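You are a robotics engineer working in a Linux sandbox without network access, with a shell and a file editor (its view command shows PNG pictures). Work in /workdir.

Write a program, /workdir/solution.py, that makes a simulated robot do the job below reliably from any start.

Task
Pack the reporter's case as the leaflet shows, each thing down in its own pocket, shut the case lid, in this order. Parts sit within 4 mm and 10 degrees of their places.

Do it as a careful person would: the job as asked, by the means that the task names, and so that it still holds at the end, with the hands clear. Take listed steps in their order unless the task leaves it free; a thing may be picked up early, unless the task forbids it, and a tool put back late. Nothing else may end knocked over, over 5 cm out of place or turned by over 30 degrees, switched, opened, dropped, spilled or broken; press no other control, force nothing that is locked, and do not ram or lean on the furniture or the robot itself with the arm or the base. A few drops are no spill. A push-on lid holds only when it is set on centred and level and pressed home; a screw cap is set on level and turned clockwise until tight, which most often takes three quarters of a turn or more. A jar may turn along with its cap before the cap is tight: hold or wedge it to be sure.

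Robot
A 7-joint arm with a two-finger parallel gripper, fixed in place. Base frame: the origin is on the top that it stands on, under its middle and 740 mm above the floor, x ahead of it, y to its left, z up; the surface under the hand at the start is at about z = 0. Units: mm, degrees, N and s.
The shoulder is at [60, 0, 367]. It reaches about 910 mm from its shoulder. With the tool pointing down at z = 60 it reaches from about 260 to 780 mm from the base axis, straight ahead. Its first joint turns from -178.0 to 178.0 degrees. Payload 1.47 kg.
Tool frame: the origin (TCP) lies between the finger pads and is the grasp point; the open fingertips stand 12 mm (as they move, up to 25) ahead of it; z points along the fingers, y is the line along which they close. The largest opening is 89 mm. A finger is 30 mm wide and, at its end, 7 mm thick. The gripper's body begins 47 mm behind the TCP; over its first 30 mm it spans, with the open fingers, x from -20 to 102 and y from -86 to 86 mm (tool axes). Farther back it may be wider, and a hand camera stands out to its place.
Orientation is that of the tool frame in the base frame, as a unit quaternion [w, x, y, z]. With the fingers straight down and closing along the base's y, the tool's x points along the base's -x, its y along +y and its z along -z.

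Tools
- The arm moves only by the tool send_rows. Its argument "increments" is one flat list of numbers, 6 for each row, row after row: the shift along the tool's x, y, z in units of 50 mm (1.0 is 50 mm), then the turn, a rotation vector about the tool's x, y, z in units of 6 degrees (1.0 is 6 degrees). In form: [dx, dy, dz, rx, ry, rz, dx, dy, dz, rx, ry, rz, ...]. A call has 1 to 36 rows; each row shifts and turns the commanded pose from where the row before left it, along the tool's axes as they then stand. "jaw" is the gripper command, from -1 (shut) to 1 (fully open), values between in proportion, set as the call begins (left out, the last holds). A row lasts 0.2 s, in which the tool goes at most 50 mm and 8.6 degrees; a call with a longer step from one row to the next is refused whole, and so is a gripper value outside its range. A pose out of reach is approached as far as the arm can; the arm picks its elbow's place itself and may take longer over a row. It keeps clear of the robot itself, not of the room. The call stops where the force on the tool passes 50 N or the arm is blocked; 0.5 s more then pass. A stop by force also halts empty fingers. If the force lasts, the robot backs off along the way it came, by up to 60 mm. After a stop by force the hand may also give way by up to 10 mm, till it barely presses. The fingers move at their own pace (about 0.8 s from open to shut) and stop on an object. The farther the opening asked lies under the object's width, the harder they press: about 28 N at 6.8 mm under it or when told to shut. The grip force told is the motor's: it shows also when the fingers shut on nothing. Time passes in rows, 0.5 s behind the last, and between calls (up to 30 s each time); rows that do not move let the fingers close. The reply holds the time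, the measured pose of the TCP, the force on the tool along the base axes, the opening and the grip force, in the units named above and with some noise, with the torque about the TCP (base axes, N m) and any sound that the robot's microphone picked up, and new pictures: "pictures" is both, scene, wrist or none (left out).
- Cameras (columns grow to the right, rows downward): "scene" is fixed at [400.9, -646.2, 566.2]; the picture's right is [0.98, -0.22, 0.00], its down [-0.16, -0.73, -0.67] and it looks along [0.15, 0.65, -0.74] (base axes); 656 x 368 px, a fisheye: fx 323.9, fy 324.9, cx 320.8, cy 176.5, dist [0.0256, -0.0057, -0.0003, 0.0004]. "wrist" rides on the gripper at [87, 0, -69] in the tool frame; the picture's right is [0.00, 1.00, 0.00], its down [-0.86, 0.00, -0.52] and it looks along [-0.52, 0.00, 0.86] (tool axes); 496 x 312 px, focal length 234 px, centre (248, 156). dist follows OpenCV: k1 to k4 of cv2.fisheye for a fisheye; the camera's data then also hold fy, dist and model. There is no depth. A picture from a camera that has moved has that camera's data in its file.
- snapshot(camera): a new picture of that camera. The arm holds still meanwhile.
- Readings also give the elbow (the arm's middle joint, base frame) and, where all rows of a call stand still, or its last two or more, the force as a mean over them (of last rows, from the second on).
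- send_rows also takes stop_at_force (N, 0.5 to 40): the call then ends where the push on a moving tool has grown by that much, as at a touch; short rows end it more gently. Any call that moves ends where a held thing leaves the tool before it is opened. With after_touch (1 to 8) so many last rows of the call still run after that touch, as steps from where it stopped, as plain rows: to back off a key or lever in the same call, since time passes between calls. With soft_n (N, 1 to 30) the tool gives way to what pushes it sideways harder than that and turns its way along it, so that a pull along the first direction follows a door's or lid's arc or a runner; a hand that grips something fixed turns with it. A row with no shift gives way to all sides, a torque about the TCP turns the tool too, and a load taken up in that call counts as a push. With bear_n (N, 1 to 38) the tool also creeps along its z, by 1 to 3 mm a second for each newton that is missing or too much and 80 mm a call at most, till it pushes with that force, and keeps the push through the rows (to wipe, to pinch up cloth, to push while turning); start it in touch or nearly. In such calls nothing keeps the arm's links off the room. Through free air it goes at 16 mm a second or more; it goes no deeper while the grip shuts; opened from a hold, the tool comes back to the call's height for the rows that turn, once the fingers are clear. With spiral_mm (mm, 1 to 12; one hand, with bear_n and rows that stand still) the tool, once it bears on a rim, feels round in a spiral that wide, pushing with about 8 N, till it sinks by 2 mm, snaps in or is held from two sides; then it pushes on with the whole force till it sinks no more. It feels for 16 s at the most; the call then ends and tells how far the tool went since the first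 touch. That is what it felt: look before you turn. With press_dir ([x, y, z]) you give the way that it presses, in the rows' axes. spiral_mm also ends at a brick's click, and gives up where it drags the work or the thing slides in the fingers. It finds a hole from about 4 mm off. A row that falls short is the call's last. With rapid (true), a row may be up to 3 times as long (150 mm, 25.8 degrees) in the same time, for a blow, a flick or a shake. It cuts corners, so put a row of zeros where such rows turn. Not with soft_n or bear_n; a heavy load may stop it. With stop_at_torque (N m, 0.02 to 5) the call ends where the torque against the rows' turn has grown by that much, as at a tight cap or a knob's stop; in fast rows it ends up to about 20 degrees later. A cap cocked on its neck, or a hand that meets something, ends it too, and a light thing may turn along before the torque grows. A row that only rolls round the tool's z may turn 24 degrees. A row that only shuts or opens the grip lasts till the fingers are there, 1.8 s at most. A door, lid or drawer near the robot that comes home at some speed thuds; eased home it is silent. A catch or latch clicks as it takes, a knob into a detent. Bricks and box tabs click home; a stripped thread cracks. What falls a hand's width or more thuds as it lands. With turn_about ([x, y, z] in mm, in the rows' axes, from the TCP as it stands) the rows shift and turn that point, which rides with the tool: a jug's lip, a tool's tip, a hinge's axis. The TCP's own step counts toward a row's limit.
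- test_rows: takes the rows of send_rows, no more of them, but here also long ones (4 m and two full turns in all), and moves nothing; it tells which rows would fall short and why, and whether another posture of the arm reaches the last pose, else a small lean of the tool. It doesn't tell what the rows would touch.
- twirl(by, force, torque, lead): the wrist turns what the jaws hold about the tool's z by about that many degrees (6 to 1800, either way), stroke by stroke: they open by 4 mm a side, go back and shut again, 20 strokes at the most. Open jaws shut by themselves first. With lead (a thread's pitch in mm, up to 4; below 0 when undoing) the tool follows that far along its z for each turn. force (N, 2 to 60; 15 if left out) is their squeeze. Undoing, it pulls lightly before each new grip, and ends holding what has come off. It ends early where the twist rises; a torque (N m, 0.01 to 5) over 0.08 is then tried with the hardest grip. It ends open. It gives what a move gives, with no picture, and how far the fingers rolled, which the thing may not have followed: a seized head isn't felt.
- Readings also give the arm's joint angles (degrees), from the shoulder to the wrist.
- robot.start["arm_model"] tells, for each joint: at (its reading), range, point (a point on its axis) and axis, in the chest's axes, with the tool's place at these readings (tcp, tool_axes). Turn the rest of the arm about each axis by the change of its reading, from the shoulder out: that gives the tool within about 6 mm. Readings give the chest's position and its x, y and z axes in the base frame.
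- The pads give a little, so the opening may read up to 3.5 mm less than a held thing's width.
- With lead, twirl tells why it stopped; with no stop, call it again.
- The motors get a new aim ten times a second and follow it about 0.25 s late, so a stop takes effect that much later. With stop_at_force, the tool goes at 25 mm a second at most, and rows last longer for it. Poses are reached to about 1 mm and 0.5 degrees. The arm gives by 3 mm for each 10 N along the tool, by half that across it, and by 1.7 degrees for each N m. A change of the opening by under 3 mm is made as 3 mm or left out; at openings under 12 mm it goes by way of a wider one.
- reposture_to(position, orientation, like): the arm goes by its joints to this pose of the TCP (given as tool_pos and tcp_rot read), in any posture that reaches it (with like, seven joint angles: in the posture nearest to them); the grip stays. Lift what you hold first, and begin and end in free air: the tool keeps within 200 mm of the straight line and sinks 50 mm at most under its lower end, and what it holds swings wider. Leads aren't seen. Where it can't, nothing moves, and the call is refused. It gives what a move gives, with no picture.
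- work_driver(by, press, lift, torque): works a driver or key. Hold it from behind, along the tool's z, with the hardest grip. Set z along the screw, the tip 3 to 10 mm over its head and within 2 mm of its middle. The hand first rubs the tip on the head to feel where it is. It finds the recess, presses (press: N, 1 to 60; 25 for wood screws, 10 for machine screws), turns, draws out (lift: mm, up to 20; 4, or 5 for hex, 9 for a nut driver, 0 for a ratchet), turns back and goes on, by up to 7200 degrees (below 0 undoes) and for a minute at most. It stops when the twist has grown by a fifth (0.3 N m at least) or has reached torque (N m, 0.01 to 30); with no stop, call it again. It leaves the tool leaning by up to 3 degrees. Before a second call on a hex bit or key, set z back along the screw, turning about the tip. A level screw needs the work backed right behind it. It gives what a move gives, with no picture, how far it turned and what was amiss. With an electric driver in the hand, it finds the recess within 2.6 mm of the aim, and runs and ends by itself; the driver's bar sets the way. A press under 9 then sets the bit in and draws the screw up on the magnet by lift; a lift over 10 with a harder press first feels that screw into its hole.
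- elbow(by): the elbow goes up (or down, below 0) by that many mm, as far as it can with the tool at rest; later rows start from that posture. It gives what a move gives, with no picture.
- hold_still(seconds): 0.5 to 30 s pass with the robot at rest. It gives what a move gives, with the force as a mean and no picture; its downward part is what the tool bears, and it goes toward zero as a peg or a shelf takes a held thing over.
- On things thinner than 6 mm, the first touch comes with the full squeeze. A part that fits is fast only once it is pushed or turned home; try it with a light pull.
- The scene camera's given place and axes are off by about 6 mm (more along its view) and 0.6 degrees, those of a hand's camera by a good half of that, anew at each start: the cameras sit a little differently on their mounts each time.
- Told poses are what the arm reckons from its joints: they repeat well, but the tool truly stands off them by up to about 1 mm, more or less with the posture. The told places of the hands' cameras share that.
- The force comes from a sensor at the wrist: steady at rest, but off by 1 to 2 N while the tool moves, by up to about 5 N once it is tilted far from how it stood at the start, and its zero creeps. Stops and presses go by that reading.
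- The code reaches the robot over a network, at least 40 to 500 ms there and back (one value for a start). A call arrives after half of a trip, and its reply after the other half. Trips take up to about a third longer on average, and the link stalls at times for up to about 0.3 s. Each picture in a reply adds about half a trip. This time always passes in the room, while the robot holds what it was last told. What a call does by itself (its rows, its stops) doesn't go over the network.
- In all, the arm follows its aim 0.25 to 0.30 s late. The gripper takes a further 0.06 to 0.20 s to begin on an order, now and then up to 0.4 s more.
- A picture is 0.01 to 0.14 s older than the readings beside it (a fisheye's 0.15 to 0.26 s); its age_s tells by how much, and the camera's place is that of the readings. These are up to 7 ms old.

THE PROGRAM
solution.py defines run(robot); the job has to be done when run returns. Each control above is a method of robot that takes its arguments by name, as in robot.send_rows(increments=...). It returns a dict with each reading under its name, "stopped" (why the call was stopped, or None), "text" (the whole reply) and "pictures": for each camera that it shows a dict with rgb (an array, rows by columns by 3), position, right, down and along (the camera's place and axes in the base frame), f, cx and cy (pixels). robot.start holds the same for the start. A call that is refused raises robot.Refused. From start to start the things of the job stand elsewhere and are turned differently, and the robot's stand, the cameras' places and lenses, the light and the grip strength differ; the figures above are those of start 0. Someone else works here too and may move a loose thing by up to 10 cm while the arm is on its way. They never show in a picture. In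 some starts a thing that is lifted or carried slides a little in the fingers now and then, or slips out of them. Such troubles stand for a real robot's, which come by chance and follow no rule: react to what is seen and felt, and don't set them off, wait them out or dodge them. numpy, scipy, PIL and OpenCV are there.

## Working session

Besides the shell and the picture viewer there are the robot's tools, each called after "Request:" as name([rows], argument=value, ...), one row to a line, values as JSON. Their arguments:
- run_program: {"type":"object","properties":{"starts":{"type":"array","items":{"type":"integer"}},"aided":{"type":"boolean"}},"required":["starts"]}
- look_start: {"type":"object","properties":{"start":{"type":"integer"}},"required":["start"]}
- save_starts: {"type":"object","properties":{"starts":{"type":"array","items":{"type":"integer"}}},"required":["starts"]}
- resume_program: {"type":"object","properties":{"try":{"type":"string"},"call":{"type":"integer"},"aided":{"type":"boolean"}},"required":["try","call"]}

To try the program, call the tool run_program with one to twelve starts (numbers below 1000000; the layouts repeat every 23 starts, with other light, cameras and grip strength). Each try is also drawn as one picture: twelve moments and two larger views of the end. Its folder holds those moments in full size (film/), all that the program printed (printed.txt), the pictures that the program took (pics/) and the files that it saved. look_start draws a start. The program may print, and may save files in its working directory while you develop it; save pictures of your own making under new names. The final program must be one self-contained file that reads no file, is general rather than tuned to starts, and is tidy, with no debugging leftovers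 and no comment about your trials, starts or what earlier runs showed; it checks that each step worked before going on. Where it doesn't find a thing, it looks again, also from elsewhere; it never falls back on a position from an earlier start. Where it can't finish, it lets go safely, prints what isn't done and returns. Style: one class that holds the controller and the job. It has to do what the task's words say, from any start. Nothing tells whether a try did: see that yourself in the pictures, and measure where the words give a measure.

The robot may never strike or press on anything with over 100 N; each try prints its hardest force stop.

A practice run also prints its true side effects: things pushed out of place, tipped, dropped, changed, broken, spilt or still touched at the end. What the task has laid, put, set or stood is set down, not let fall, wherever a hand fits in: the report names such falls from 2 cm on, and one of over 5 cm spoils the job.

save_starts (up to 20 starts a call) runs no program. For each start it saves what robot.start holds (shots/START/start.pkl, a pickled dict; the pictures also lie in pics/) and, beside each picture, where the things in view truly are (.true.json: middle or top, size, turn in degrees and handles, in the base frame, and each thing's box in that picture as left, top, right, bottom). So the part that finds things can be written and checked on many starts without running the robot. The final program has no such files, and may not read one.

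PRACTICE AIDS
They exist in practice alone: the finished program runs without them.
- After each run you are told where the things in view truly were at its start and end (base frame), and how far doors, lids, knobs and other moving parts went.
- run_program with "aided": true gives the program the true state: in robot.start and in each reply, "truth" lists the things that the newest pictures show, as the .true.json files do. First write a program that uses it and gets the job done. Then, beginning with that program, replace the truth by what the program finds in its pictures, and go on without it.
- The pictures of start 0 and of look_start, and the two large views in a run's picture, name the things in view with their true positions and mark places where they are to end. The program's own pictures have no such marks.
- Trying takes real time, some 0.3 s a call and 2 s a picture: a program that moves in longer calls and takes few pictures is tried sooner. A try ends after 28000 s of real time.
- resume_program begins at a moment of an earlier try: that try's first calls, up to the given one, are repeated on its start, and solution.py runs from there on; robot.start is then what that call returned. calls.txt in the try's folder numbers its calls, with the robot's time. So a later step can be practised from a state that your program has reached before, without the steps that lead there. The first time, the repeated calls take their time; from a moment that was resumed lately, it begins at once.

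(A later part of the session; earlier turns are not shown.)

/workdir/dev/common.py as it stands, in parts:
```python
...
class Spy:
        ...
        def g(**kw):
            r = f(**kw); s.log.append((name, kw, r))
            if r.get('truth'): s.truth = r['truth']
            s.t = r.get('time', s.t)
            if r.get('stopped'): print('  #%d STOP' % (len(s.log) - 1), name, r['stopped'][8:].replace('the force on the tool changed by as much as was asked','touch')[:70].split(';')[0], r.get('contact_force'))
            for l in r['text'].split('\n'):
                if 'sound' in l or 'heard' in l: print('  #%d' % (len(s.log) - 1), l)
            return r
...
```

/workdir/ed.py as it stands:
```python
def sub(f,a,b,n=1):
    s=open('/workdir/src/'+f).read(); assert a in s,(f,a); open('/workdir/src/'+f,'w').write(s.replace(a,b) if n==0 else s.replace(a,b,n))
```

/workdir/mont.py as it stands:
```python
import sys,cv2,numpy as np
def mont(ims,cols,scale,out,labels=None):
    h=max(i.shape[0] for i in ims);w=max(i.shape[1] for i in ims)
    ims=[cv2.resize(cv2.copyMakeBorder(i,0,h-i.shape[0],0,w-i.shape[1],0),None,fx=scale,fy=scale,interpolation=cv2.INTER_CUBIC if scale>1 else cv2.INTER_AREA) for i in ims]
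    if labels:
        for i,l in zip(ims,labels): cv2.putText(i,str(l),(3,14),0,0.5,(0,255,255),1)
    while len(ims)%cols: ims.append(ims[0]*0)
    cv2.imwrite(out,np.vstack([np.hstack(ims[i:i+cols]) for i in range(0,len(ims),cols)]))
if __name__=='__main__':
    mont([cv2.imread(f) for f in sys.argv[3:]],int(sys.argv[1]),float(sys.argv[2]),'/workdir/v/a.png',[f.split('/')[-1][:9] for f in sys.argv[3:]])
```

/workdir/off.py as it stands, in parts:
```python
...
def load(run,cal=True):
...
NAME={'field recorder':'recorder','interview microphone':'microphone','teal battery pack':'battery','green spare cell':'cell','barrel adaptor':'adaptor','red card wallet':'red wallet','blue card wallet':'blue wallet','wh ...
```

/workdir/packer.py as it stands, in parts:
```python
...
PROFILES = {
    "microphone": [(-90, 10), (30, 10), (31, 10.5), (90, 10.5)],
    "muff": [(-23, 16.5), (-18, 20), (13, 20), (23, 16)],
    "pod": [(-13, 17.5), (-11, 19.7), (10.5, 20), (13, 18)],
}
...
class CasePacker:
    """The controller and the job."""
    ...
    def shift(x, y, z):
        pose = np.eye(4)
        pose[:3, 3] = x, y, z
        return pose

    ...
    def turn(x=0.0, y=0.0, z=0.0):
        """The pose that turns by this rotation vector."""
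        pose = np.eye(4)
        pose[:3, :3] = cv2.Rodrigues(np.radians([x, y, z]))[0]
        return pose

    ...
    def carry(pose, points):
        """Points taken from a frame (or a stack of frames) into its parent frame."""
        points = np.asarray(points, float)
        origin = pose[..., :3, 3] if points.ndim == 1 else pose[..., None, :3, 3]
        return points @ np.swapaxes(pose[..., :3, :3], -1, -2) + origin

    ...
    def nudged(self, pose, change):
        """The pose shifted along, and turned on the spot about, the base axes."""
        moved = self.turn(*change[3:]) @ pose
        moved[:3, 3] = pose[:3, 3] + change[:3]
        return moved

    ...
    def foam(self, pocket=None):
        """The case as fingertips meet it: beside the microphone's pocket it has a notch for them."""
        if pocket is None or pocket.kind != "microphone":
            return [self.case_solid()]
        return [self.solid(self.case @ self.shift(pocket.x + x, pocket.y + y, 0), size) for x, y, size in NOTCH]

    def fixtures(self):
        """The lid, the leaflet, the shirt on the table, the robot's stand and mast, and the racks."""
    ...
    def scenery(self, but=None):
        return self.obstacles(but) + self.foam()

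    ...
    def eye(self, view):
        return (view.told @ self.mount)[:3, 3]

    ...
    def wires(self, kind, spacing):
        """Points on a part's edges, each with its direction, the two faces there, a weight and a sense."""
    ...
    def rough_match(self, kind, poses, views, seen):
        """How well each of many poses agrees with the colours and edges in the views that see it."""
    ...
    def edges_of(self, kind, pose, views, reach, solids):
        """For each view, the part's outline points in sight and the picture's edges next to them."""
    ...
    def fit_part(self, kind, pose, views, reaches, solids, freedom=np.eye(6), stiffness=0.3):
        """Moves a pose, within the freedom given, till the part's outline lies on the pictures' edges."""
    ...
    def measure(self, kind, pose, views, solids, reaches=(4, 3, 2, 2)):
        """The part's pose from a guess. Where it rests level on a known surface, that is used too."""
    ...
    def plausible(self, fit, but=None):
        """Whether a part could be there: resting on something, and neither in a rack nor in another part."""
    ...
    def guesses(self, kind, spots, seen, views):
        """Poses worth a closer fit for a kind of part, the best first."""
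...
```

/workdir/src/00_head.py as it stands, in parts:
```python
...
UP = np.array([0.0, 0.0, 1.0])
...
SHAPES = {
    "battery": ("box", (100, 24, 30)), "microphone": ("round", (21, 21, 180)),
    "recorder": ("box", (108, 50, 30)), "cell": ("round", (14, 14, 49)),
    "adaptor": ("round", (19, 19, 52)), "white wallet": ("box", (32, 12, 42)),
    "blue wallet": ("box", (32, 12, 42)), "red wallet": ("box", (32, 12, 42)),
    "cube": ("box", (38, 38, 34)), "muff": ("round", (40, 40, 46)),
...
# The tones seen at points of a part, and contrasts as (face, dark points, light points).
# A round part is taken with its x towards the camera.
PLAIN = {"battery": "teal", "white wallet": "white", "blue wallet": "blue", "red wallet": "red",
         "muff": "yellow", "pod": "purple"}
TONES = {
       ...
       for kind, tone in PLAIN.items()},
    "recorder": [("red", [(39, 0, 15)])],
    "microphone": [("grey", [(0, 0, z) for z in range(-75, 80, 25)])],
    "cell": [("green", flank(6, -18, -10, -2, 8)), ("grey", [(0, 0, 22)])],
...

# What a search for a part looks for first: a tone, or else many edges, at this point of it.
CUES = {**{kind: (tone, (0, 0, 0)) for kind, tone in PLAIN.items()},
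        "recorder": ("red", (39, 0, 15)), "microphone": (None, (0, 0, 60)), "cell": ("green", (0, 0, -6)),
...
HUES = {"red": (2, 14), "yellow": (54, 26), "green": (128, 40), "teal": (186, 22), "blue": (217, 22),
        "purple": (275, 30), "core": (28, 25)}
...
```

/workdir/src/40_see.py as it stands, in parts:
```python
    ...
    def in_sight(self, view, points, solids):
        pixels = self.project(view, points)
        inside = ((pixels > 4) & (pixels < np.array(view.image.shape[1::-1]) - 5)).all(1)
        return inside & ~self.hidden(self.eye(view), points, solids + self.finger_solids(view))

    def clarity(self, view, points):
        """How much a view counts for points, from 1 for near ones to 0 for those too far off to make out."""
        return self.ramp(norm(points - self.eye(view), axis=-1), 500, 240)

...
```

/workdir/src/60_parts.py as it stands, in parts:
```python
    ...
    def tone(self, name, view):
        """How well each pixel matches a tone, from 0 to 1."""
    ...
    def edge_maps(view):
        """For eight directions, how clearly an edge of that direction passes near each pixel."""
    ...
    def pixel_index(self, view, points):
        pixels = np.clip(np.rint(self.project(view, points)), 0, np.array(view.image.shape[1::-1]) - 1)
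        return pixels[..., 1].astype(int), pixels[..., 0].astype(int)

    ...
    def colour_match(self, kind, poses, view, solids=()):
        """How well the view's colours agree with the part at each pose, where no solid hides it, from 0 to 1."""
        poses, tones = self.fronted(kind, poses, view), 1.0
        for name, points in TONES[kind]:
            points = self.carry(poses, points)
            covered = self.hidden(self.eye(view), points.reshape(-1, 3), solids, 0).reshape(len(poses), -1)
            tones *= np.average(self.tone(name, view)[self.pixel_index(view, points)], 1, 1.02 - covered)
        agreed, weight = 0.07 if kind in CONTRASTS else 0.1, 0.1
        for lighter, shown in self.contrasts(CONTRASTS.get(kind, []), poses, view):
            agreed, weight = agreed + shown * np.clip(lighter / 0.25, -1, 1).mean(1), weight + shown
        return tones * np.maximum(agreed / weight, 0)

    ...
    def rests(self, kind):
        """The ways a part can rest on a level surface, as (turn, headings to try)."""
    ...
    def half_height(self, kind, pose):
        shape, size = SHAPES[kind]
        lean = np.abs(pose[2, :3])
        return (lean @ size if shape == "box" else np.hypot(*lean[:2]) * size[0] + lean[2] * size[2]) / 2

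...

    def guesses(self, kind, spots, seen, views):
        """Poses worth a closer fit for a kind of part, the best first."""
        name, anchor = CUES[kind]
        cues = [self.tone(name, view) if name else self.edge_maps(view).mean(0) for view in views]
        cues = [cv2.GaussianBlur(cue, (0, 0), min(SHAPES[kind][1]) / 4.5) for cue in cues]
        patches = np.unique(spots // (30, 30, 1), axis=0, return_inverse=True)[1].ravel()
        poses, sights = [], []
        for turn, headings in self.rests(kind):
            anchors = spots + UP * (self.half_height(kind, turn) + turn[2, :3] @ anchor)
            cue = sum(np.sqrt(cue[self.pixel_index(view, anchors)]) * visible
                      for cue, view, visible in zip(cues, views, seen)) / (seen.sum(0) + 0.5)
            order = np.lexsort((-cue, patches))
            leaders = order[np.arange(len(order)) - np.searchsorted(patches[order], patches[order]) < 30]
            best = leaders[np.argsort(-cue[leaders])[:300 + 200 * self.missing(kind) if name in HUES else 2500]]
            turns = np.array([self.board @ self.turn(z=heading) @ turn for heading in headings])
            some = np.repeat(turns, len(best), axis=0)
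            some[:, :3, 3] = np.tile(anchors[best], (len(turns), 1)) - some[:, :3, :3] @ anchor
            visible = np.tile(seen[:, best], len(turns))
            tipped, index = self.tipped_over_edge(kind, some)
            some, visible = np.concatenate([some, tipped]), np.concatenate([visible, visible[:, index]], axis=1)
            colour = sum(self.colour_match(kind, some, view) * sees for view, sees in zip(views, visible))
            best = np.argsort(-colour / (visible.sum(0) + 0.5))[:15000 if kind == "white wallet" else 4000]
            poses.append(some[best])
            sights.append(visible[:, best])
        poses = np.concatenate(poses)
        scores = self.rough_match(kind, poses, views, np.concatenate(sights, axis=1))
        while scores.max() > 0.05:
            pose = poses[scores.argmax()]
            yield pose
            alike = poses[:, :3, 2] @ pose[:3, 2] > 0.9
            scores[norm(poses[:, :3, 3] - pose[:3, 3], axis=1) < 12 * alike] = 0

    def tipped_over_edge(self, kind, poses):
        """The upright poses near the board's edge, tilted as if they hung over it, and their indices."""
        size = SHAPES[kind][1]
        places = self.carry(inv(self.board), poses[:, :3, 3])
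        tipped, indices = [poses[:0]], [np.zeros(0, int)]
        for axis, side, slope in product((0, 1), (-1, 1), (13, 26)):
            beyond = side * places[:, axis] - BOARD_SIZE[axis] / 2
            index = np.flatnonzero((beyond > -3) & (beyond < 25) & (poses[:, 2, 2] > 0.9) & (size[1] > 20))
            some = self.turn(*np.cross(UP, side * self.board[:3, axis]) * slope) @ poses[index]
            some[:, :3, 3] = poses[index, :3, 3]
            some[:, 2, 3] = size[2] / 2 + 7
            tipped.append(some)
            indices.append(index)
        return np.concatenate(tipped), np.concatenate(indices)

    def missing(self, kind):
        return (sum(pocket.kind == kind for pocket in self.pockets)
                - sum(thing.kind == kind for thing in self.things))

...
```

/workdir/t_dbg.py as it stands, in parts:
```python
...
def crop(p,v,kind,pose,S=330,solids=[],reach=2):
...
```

```bash
cd /workdir && sed -i 's/V\[4:14\]/V[4:16]/; s/V\[:14\]/V[:16]/' t_det.py && export OMP_NUM_THREADS=1 && time python3 t_det.py '012*'
```

```text
012_start0 42s batt:63,(yaw-2)/1 micr:65,/31 reco:63,/8 cell:71,60,61,64,/4 adap:66,56,54,/17 whit:76,/46 blue:84,/4 red :89,/3 cube:85,/27 muff:86,/6 pod:75,/4 tape:MISS/26 
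012_start10 42s batt:67,/4 micr:65,/27 reco:85,/24 cell:66,68,56,71,/21 adap:81,75,68,/16 whit:96,/18 blue:86,/4 red :91,/3 cube:87t22,/3 muff:82,/3 pod:92t22,/3 tape:MISS/13 
012_start12 45s batt:62,/8 micr:77,/9 reco:68,/0 cell:78,82,41,MISS/29 adap:70,62,55,/28 whit:91,/42 blue:90,/2 red :91,/2 cube:80,/31 muff:40(E1.8),/4 pod:79,/3 tape:MISS/11 
012_start14 45s batt:41(E6.6),/3 micr:75,/28 reco:71t13,/3 cell:72,76,79,64,/16 adap:81,72,57,/23 whit:82,/46 blue:82,/5 red :83,/3 cube:86,/3 muff:86,/3 pod:81,/3 tape:MISS/16 
012_start17 37s batt:62,/2 micr:76,/22 reco:63t11,/13 cell:72,66,62,54,/4 adap:59,66,51,/24 whit:88,/45 blue:79,/25 red :87,/2 cube:92,/4 muff:84,/4 pod:82,/3 tape:76t23,/15 
012_start19 37s batt:70,/3 micr:68,/30 reco:86,/24 cell:74,77,80,79,/27 adap:60,66,72,/16 whit:85,/51 blue:89,/0 red :88,/0 cube:91,/4 muff:82,/5 pod:72,/3 tape:83,/0 
012_start2 37s batt:75,/2 micr:67,/26 reco:73,/23 cell:70,61,76,63(E13.3),/30 adap:65,58,62,/32 whit:MISS/32 blue:90,/26 red :85,/2 cube:89,/2 muff:67,/4 pod:82,/3 tape:86,/3 
012_start20 38s batt:68,/0 micr:72,/40 reco:75t21,/2 cell:81,73,76,65,/0 adap:68,69,68,/51 whit:86,/44 blue:84,/1 red :87,/47 cube:89t17,/4 muff:93(E2.5)t0,/3 pod:86,/3 tape:90,/13 
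012_start21 37s batt:57,(yaw-1)/1 micr:55,/15 reco:71,/0 cell:63,45,68,47,/12 adap:58,57,62,/16 whit:MISS/62 blue:82,/13 red :85,/0 cube:83,/4 muff:89(E2.4)t0,/4 pod:69,/5 tape:74,/0 
012_start22 37s batt:68,/0 micr:78,/14 reco:64,/2 cell:76,77,73,51,/16 adap:65,70,72,/24 whit:78,/49 blue:74,/20 red :88,/3 cube:82t25,/6 muff:80,/3 pod:83,/3 tape:86,/4 
012_start5 37s batt:58,(yaw1)/7 micr:63,/21 reco:81,/11 cell:75,76,65,60,/15 adap:71,76,62,/26 whit:75,/51 blue:73,/2 red :88,/2 cube:91t17,/30 muff:81,/3 pod:84,/3 tape:MISS/19 
012_start7 35s batt:64,/2 micr:66,/13 reco:83,/2 cell:79,79,69,54,/0 adap:66,69(E1.8),64,/13 whit:81,/51 blue:83,/0 red :87,/0 cube:86t23,/4 muff:96(E2.4)t0,/3 pod:75,/4 tape:88,/0 
real	3m56.094s
user	7m24.255s
sys	0m21.743s
```

View /workdir/runs/012_start12/det.png

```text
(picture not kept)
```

```bash
cd /workdir && cat t_dbg.py; python3 -c "
from off import *
L=pickle.load(open('v/layouts.pkl','rb'))
p=CasePacker
import collections
D=collections.defaultdict(list)
for l,(c,T) in L.items():
    for k,t in T: D[k].append(p.carry(inv(c),np.array(t['centre'])))
for k,v in D.items():
    v=np.array(v);print(k,v.min(0).round(),v.max(0).round())
"
```

```text
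from off import *
import sys
from t_det import NAME
def crop(p,v,kind,pose,S=330,solids=[],reach=2):
    c=pose[:3,3];u=p.project(v,c);h=max(SHAPES[kind][1])*0.75*v.focal/norm(p.eye(v)-c)*(1.25 if max(SHAPES[kind][1])<48 else 1)
    k=2*h/S;M=np.array([[k,0,u[0]-h],[0,k,u[1]-h]])
    im=cv2.warpAffine(v.rgb[:,:,::-1],M,(S,S),flags=cv2.INTER_CUBIC|cv2.WARP_INVERSE_MAP)
    for f in p.edges_of(kind,pose,[v],reach,solids):
        P=p.project(v,p.carry(pose,f.points));Q=P+f.across*f.offsets[:,None]
        for a,b,t in zip((P-u+h)/k,(Q-u+h)/k,f.trust):
            if t>.2: cv2.line(im,tuple(np.round(a).astype(int)),tuple(np.round(b).astype(int)),(0,0,255),1)
            cv2.circle(im,tuple(np.round(a).astype(int)),1,(0,255,0) if t>.2 else (255,0,0),-1)
    cv2.putText(im,'#%d %.2f c%.2f'%(v.i,p.match(kind,pose,[v],solids)[0],p.colour_match(kind,pose[None],v)[0]),(2,12),0,.45,(0,255,255))
    return im
if __name__=='__main__':
  ims=[]
  for arg in sys.argv[1:]:
    kind,s=arg.split(':');r=[r for r in SURVEYS if r.endswith('start'+s)][0]
    p,V,T=load(r)
    for k,pose,l in pickle.load(open(r+'/things.pkl','rb')):
        if k==kind: ims+=([crop(p,v,k,pose) for v in V[4:] if p.in_sight(v,pose[None,:3,3],[])[0]]+[np.zeros((330,330,3),np.uint8)]*5)[:5]
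  mont(ims,5,1,'v/a.png')
recorder [  34. -406.   24.] [ 167. -227.   25.]
microphone [ -57. -330.   20.] [  41. -284.   26.]
battery [  -9. -369.   25.] [  81. -207.   25.]
cell [-200. -377.    7.] [  82. -165.   35.]
adaptor [-122.  181.    9.] [151. 444.  40.]
red wallet [-82. 180.   6.] [155. 440.  35.]
blue wallet [-120.  173.    6.] [130. 434.  36.]
white wallet [-119.  124.    6.] [182. 442.  31.]
tape [-83. 196.  19.] [166. 410.  23.]
pod [-59. 195.  19.] [173. 408.  23.]
muff [-67. 202.  33.] [159. 378.  33.]
cube [-84. 350.  23.] [168. 415.  27.]
```

```bash
cd /workdir && cat > t_x.py <<'EOF'
from off import *
import sys
from t_dbg import crop
ims=[]
for arg in sys.argv[1:]:
    kind,s=arg.split(':');r='runs/012_start'+s
    p,V,T=load(r);views=V[4:16];p.dbg={}
    T=[t for v in V[:16] for t in v.truth or []]
    tr={tuple(t['centre']):t for t in T if NAME.get(t['name'])==kind}
    area=(-215,190,-450,480)
    spots = p.spots(area)
    seen = np.array([p.in_sight(view, spots + 30 * UP, p.fixtures() + p.foam())* p.clarity(view, spots + 30 * UP) for view in views])
    free=seen.sum(0)>1
    G=list(islice(p.guesses(kind,spots[free],seen[:,free],views),40))
    for c,t in tr.items():
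        c=np.array(c);i=norm(spots[:,:2]-c[:2],axis=1).argmin()
        print(arg,c,t['size'],t['yaw'],'seen',seen[:,i].round(2),'guess d',[int(norm(g[:3,3]-c)) for g in G])
        pose=p.shift(*c)@p.turn(z=t['yaw'])
        f=p.measure(kind,pose,views,p.scenery());print(' at truth',f.score,f.shown,f.level,(f.pose[:3,3]-c).round(1),p.plausible(f),'rough',p.rough_match(kind,f.pose[None],views,seen[:,i:i+1]))
        ims+=([crop(p,v,kind,f.pose,S=260) for v in views if p.in_sight(v,pose[None,:3,3],[])[0]]+[np.zeros((260,260,3),np.uint8)]*6)[:6]
mont(ims,6,1,'v/a.png')
EOF
OMP_NUM_THREADS=1 python3 t_x.py tape:12 tape:0 tape:10 'white wallet:2' 'white wallet:21' battery:14
```

```text
tape:12 [109. 435.  23.] [42.0, 42.0, 25.0] 43.0 seen [0.   0.   0.   0.   0.   0.   0.   0.   0.94 0.   1.   0.  ] guess d [146, 206, 114, 585, 144, 142, 204, 98, 588, 102, 21, 120, 181, 146, 8, 173, 196, 446, 154, 475, 93, 147, 132, 10, 184, 162, 149, 188, 186, 179, 22, 205, 182, 202, 101, 153, 479, 105, 157, 467]
 at truth 0.886045246584143 2.2546315692376027 True [ 0.3 -0.3 -0.5] True rough [0.61117611]
tape:0 [521. 110.  23.] [42.0, 42.0, 25.0] -52.0 seen [0.   0.   0.   0.   0.   0.   0.88 0.   1.   0.   0.89 0.91] guess d [18, 17, 18, 275, 9, 9, 267, 287, 286, 271, 278, 8, 142, 8, 18, 9, 269, 291, 5, 259, 284, 183, 8, 9, 679, 261, 161, 10, 163, 189, 707, 8, 218, 276, 164, 12, 265, 79, 632, 258]
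 at truth 0.8401208471000496 3.5578563771284797 True [ 0.  -0.2 -0.5] True rough [0.6695404]
tape:10 [406. 208.  23.] [42.0, 42.0, 25.0] 49.0 seen [0.   0.   0.   0.   0.   0.   0.79 0.89 0.82 0.   0.   1.  ] guess d [49, 153, 148, 62, 175, 341, 52, 19, 19, 21, 140, 66, 144, 19, 19, 447, 150, 446, 50, 8, 18, 342, 433, 8, 182, 191, 178, 26, 448, 63, 65, 134, 435, 174, 343, 8, 341, 152, 191, 509]
 at truth 0.8419884469460993 3.0550464533325687 True [-0.2 -0.2 -0.5] True rough [0.57673053]
white wallet:2 [158. 266.  31.] [12.0, 32.0, 42.0] -105.0 seen [0.   0.   0.   0.   0.   0.   0.   0.   0.72 0.   0.06 0.93] guess d [637, 638, 595, 147, 103, 154, 638, 149, 108, 287, 631, 635, 12, 592, 296, 147, 148, 107, 579, 632, 601, 183, 152, 491, 626, 188, 102, 299, 105, 300, 381, 579, 406, 494, 595, 506, 181, 107, 626, 145]
 at truth 0.1599791760752135 2.0138519152776944 True [2.8 1.  0. ] True rough [0.05901246]
white wallet:21 [405. -46.  31.] [12.0, 32.0, 42.0] 89.0 seen [0.   0.   0.   0.   0.   0.   0.81 1.   0.   1.   0.   0.91] guess d [98, 103, 103, 136, 1, 128, 583, 482, 494, 129, 132, 94, 103, 455, 114, 100, 539, 116, 548, 583, 89, 74, 530, 94, 485, 528, 170, 117, 139, 61, 445, 86, 587, 146, 91, 141, 119, 87, 129, 184]
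 at truth 0.040211640313442744 3.6764960305015073 True [1.5 1.2 0. ] True rough [0.0131656]
battery:14 [672. -10.  25.] [100.0, 24.0, 30.0] 135.0 seen [0.   0.92 0.   0.   1.   0.86 0.   0.   0.   0.   0.   0.  ] guess d [7, 9, 22, 20, 5, 5, 13, 17, 34, 18, 18, 15, 25, 35, 24, 37, 24, 14, 14, 12, 43, 21, 16, 46, 5, 23, 23, 26, 20, 12, 30, 50, 12, 14, 12, 22, 8, 15, 20, 18]
 at truth 0.6132924102351984 3.2879978536909054 True [-1.   0.1  0. ] True rough [0.39094868]
```

View /workdir/v/a.png

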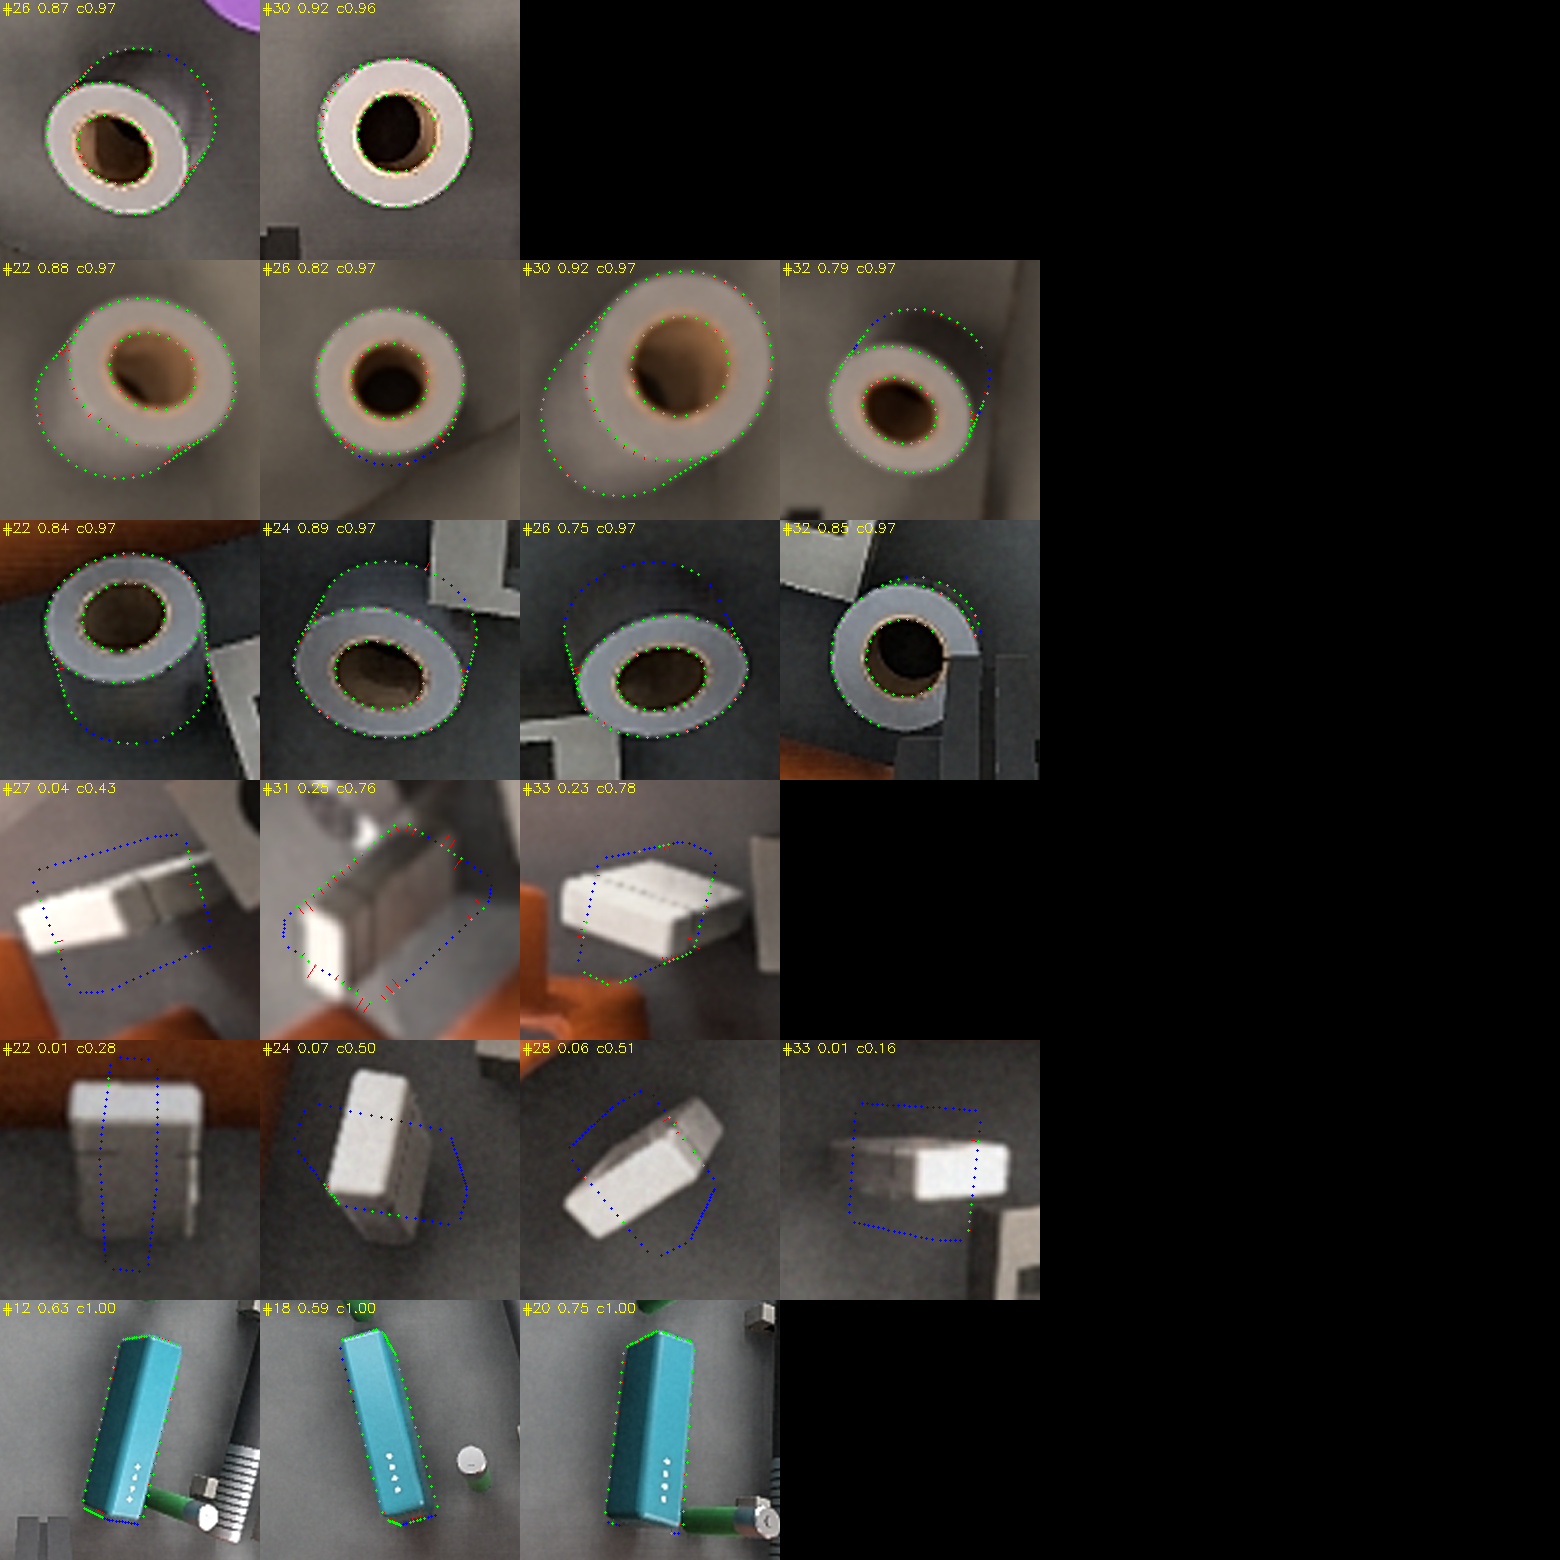

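```bash
cd /workdir && cp -r src /tmp/src_bak_012 && python3 - <<'EOF'
from ed import sub
sub('00_head.py','''    "recorder": [("red", [(39, 0, 15)])],
''','''    "white wallet": [("white", [(x * s, y * s, z * s) for s in (-1, 1) for a in (-10, 0, 10)
                                for x, y, z in ((a, 0, 21), (a, 6, 14), (a, 6, -14), (16, 0, a))])],
    "recorder": [("red", [(39, 0, 15)])],
''')
sub('00_head.py','''PLAIN = {"battery": "teal", "white wallet": "white", "blue wallet": "blue", "red wallet": "red",
         "muff": "yellow", "pod": "purple"}''','''PLAIN = {"battery": "teal", "blue wallet": "blue", "red wallet": "red", "muff": "yellow", "pod": "purple"}''')
sub('00_head.py','''# A round part is taken with its x towards the camera.''','''# A round part is taken with its x towards the camera. White counts only on top, where the light falls.''')
sub('00_head.py','''# What a search for a part looks for first: a tone, or else many edges, at this point of it.
CUES = {**{kind: (tone, (0, 0, 0)) for kind, tone in PLAIN.items()},''','''# What a search for a part looks for first: a tone, or else many edges, at a point of it, or else on top.
CUES = {**{kind: (tone, (0, 0, 0)) for kind, tone in PLAIN.items()}, "white wallet": ("white", None),''')
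sub('60_parts.py','''            tones *= np.average(self.tone(name, view)[self.pixel_index(view, points)], 1, 1.02 - covered)''',
'''            lit = np.exp(points[..., 2] / 2) if name == "white" else 1
            tones *= np.average(self.tone(name, view)[self.pixel_index(view, points)], 1, lit * (1.02 - covered))''')
s=open('src/60_parts.py').read()
a=s.index('    def guesses(');b=s.index('    def tipped_over_edge')
s=s[:a]+'''    def guesses(self, kind, spots, seen, views):
        """Poses worth a closer fit for a kind of part, the best first."""
        name, point = CUES[kind]
        cues = [self.tone(name, view) if name else self.edge_maps(view).mean(0) for view in views]
        cues = [cv2.GaussianBlur(cue, (0, 0), min(SHAPES[kind][1]) / 4.5) for cue in cues]
        patches = np.unique(spots // (30, 30, 1), axis=0, return_inverse=True)[1].ravel()
        poses, sights = [], []
        for turn, headings in self.rests(kind):
            anchor = turn[2, :3] * self.half_height(kind, turn) if point is None else point
            anchors = spots + UP * (self.half_height(kind, turn) + turn[2, :3] @ anchor)
            cue = sum(np.sqrt(cue[self.pixel_index(view, anchors)]) * visible
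                      for cue, view, visible in zip(cues, views, seen)) / (seen.sum(0) + 0.5)
            order = np.lexsort((-cue, patches))
            ranks = np.arange(len(order)) - np.searchsorted(patches[order], patches[order])
            leaders = order[ranks < max(30, 600 / len(headings))]
            count = 300 + 200 * self.missing(kind) if name in HUES else 2500
            best = leaders[np.argsort(-cue[leaders])[:count * max(1, 16 // len(headings))]]
            turns = np.array([self.board @ self.turn(z=heading) @ turn for heading in headings])
            some = np.repeat(turns, len(best), axis=0)
            some[:, :3, 3] = np.tile(anchors[best], (len(turns), 1)) - some[:, :3, :3] @ anchor
            visible = np.tile(seen[:, best], len(turns))
            tipped, index = self.tipped_over_edge(kind, some)
            some, visible = np.concatenate([some, tipped]), np.concatenate([visible, visible[:, index]], axis=1)
            colour = np.zeros(len(some))
            for view, sees in zip(views, visible):
                if sees.any():
                    colour[sees > 0] += self.colour_match(kind, some[sees > 0], view) * sees[sees > 0]
            best = np.argsort(-colour / (visible.sum(0) + 0.5))[:15000 if kind == "white wallet" else 4000]
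            poses.append(some[best])
            sights.append(visible[:, best])
        poses, sights = np.concatenate(poses), np.concatenate(sights, axis=1)
        scores = self.rough_match(kind, poses, views, sights)
        while scores.max() > 0.05:
            best = scores.argmax()
            pose = poses[best]
            steps = product(range(-8, 9, 2), range(-8, 9, 2), [0], [0], [0], (-3, 0, 3))
            around = np.array([self.nudged(pose, step) for step in steps])
            yield around[self.rough_match(kind, around, views, sights[:, [best] * len(around)]).argmax()]
            alike = poses[:, :3, 2] @ pose[:3, 2] > 0.9
            scores[norm((poses - pose)[:, :3, 3] * (1, 1, 2), axis=1) < 12 * alike] = 0

'''+s[b:]
open('src/60_parts.py','w').write(s)
EOF
export OMP_NUM_THREADS=1 && time python3 t_det.py '012*'
```

```text
012_start0 41s batt:63,(yaw-2)/1 micr:65,/31 reco:63,/2 cell:72,60,61,64,/4 adap:66,56,54,/17 whit:90,/7 blue:84,/4 red :89,/3 cube:85,/2 muff:86,/6 pod:75,/4 tape:84,/1 
012_start10 39s batt:67,/4 micr:65,/27 reco:85,/20 cell:66,70,67,57,/21 adap:81,74,68,/16 whit:97,/21 blue:86,/4 red :91,/3 cube:87t22,/3 muff:82,/3 pod:92t22,/3 tape:83,/14 
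012_start12 42s batt:62,/8 micr:77,/9 reco:68,/0 cell:78,82,42,48,/4 adap:70,62,56,/28 whit:93,/14 blue:90,/2 red :91,/2 cube:80,/35 muff:67,/4 pod:80,/3 tape:88,/18 
012_start14 43s batt:61,(yaw1)/3 micr:75,/28 reco:71t13,/15 cell:72,76,79,64,/0 adap:81,72,57,/23 whit:89,/35 blue:82,/5 red :82,/3 cube:86,/4 muff:86,/3 pod:81,/3 tape:83,/18 
012_start17 42s batt:62,/2 micr:76,/23 reco:63t11,/13 cell:73,66,62,54,/4 adap:59,66,51,/23 whit:89,/5 blue:79,/34 red :87,/2 cube:92,/3 muff:84,/4 pod:82,/3 tape:76t23,/15 
012_start19 42s batt:70,/3 micr:68,/30 reco:86,/24 cell:74,80,79,77,/17 adap:60,66,72,/16 whit:93,/0 blue:89,/0 red :88,/0 cube:91,/4 muff:82,/5 pod:72,/3 tape:83,/28 
012_start2 39s batt:75,/2 micr:67,/26 reco:73,/23 cell:70,61,76,63(E13.3),/30 adap:65,59,62,/32 whit:83,/8 blue:90,/2 red :85,/2 cube:89,/2 muff:67,/4 pod:82,/3 tape:86,/18 
012_start20 40s batt:68,/0 micr:72,/40 reco:75t21,/2 cell:81,73,76,65,/0 adap:68,69,68,/51 whit:95,/15 blue:84,/1 red :87,/47 cube:89t17,/4 muff:93(E2.5)t0,/3 pod:86,/3 tape:90,/17 
012_start21 37s batt:57,(yaw-1)/1 micr:55,/15 reco:71,/0 cell:63,45,68,47,/12 adap:58,57,62,/22 whit:84,/0 blue:82,/13 red :85,/0 cube:83,/4 muff:89(E2.4)t0,/4 pod:70,/5 tape:74,/0 
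012_start22 37s batt:68,/0 micr:78,/14 reco:64,/2 cell:76,73,51,76,/12 adap:66,70,72,/16 whit:90,/25 blue:73,/15 red :88,/3 cube:82t25,/6 muff:80,/3 pod:83,/3 tape:87,/4 
012_start5 37s batt:58,(yaw1)/7 micr:63,/21 reco:81,/0 cell:75,76,64,60,/15 adap:71,76,62,/26 whit:86,/47 blue:72,/2 red :89,/2 cube:91t17,/31 muff:81,/3 pod:84,/3 tape:82,/16 
012_start7 38s batt:64,/2 micr:66,/13 reco:83,/2 cell:79,80,69,54,/15 adap:66,63,69(E1.8),/13 whit:89,/0 blue:83,/0 red :88,/0 cube:86t23,/4 muff:96(E2.4)t0,/3 pod:75,/4 tape:89,/0 
real	4m2.277s
user	7m44.539s
sys	0m9.962s
```

```bash
cd /workdir && cat > t_y.py <<'EOF'
from off import *
import sys
from t_dbg import crop
ims=[]
for arg in sys.argv[1:]:
    kind,s=arg.split(':');r='runs/012_start'+s
    p,V,T=load(r);views=V[4:16];p.dbg={}
    T=[t for v in V[:16] for t in v.truth or []]
    tr={tuple(t['centre']):t for t in T if NAME.get(t['name'])==kind}
    for c,t in tr.items():
        c=np.array(c)
        pose=p.shift(*c)@p.turn(z=t['yaw'])
        if kind=='cell' and t['size'][2]<30: pose=pose@(p.turn(y=90) if t['size'][0]>30 else p.turn(x=90))
        q=p.fit_part(kind,pose,views,(4,3,2,2),p.scenery())
        f=p.measure(kind,pose,views,p.scenery());print(arg,c,t['size'],t['yaw'],' at truth',round(f.score,2),round(f.shown,2),f.level,(f.pose[:3,3]-c).round(1),'free',(q[:3,3]-c).round(1))
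        ims+=([crop(p,v,kind,pose,S=300) for v in views if p.in_sight(v,pose[None,:3,3],[])[0] and p.clarity(v,c)>.2]+[np.zeros((300,300,3),np.uint8)]*5)[:5]
mont(ims,5,1,'v/a.png')
EOF
OMP_NUM_THREADS=1 python3 t_y.py cell:2 muff:0 muff:10 muff:22 muff:12;  OMP_NUM_THREADS=1 python3 t_y.py muff:20 muff:21 muff:7 muff:2
```

```text
cell:2 [519. 185.   7.] [14.0, 14.0, 49.0] -1.0  at truth 0.14 1.77 False [ 0.2 -1.   0.8] free [ 0.2 -1.   0.8]
cell:2 [555. 364.  35.] [14.0, 14.0, 49.0] 116.0  at truth 0.71 2.7 True [ 0.2 -0.8 -0.5] free [ 0.2 -0.8 -0.5]
cell:2 [670. 214.  25.] [14.0, 14.0, 49.0] -101.0  at truth 0.63 3.9 True [ 0.  -0.1 -0.5] free [ 0.1  0.  -0.7]
cell:2 [609. 289.  35.] [14.0, 14.0, 49.0] -135.0  at truth 0.77 3.85 True [-0.2 -0.7 -0.5] free [-0.2 -0.7 -0.9]
muff:0 [532.  25.  33.] [40.0, 40.0, 46.0] -62.0  at truth 0.95 3.56 True [-0.9 -0.3  0. ] free [-0.2 -0.4 -1.7]
muff:10 [327. 334.  33.] [40.0, 40.0, 46.0] -140.0  at truth 0.95 4.32 True [-0.4 -0.5  0. ] free [-0.4 -0.4 -2.3]
muff:22 [377. 427.  33.] [40.0, 40.0, 46.0] 159.0  at truth 0.91 4.27 True [-0.1 -0.6  0. ] free [-0.1 -0.7 -2.3]
muff:12 [ 74. 528.  33.] [40.0, 40.0, 46.0] -9.0  at truth 0.74 2.92 True [ 0.4 -1.   0. ] free [ 0.3 -0.6 -1.7]
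muff:20 [320. 475.  33.] [40.0, 40.0, 46.0] -44.0  at truth 0.93 3.99 False [ 0.7 -0.8 -2.2] free [ 0.7 -0.8 -2.2]
muff:21 [318. 143.  33.] [40.0, 40.0, 46.0] -163.0  at truth 0.9 4.19 False [-0.1 -0.2 -2.4] free [-0.1 -0.2 -2.4]
muff:7 [486.  25.  33.] [40.0, 40.0, 46.0] -45.0  at truth 0.96 3.39 False [-0.   0.1 -2.4] free [-0.   0.1 -2.4]
muff:2 [ 27. 434.  33.] [40.0, 40.0, 46.0] 99.0  at truth 0.77 3.89 True [ 0.7 -0.5  0. ] free [ 0.4 -0.5 -2.1]
```

View /workdir/v/a.png

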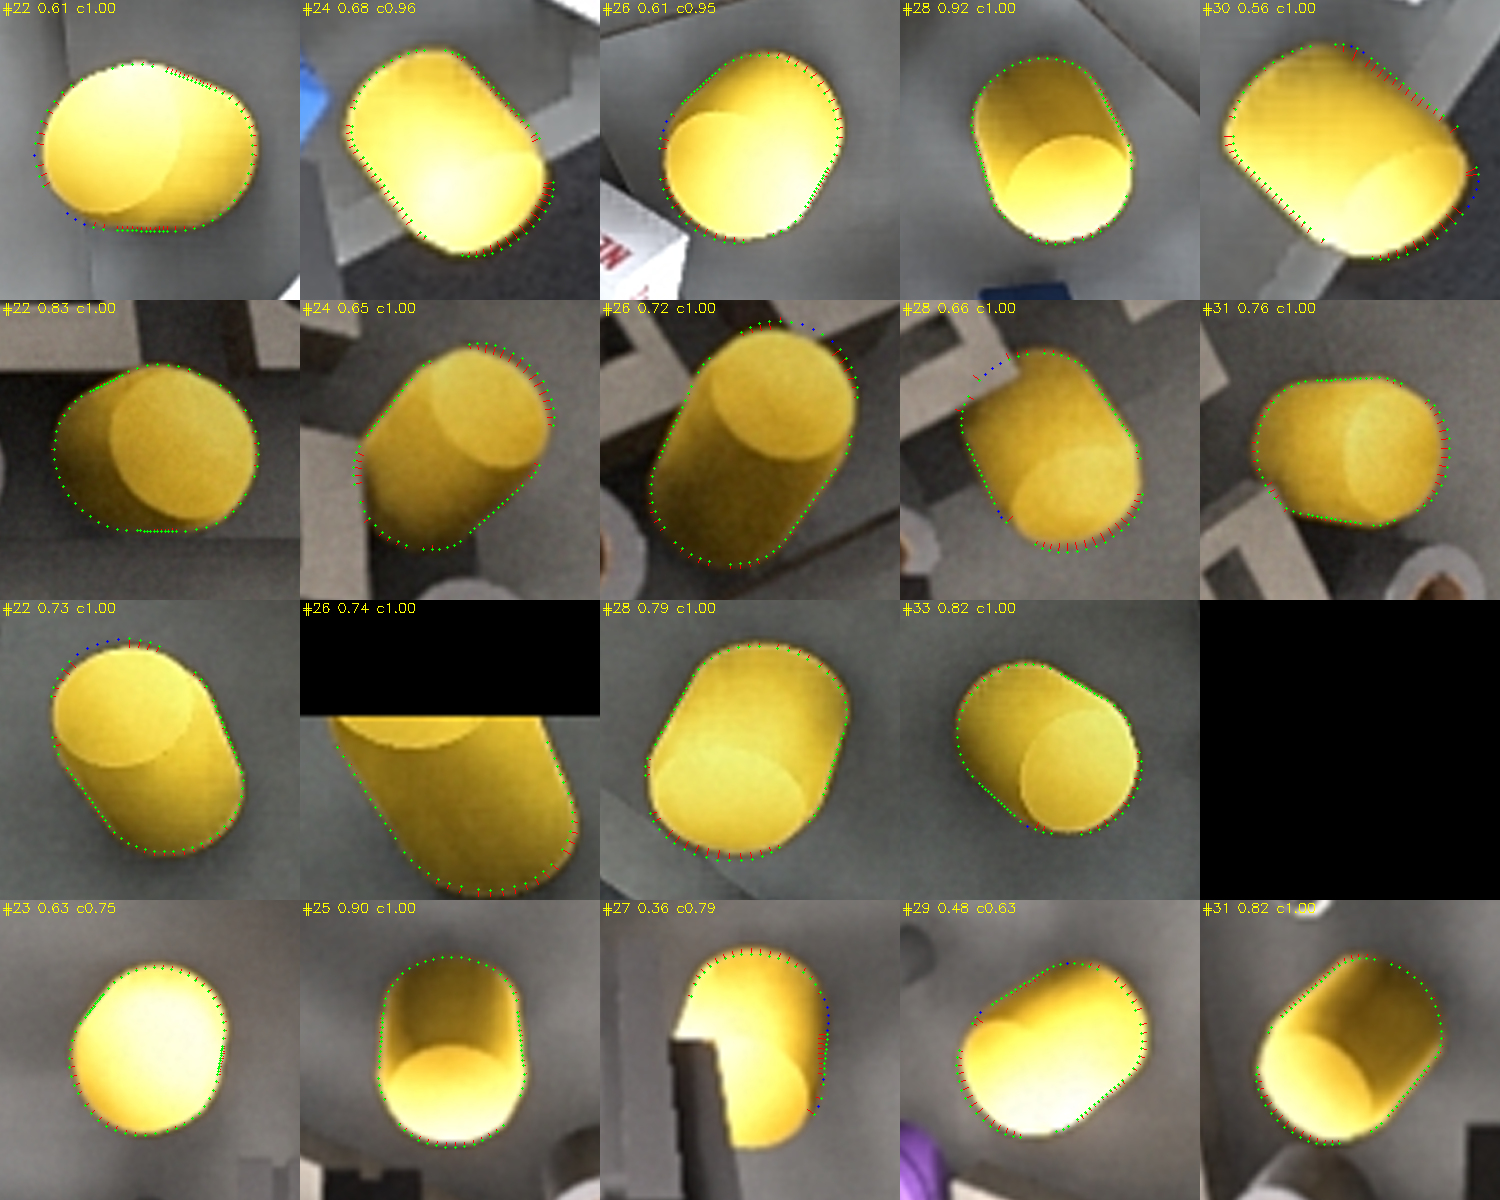

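```bash
cd /workdir && cat > t_z.py <<'EOF'
from off import *
import packer
from scipy.optimize import minimize
D=[]
for r in sorted(glob.glob('runs/012*')):
    p,V,T=load(r);views=V[4:16]
    T=[t for v in V[:16] for t in v.truth or [] if NAME.get(t['name'])=='muff']
    if not T: continue
    c=np.array(T[0]['centre'],float)
    pose=p.fit_part('muff',p.shift(*c),views,(4,3,2,2),p.scenery(),np.eye(6)[:3]);pose[2,3]=33
    D.append((p,[v for v in views if p.clarity(v,c)>.3],pose))
def f(x):
    packer.PROFILES['muff']=[(-23,x[0]),(x[1],x[2]),(x[3],x[4]),(x[5],x[6])]
    CasePacker.wires.cache_clear();s=[]
    for p,views,pose in D:
        for e in p.edges_of('muff',pose,views,3,[]): s.append(np.average(e.trust*np.exp(-.5*(e.offsets/.8)**2),weights=e.weights))
    return -np.mean(s)
x=np.array([16.5,-18,20,13,20,23,16.]);print(f(x))
for x0 in ([18.5,-20,20,11,20,21,16.],[20,-21,20,5,20,23,15.5]):
    r=minimize(f,x0,method='Powell',options=dict(xtol=.1,ftol=1e-3,maxfev=300));print(r.x.round(1),r.fun)
EOF
OMP_NUM_THREADS=1 python3 t_z.py
```

```text
-0.7200999413123202
[  7.4 -19.8  20.    9.5  20.1  19.4  17. ] -0.9096929557374176
[ 16.3 -19.8  20.   10.8  20.   20.8  15.8] -0.8994463740495118
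```

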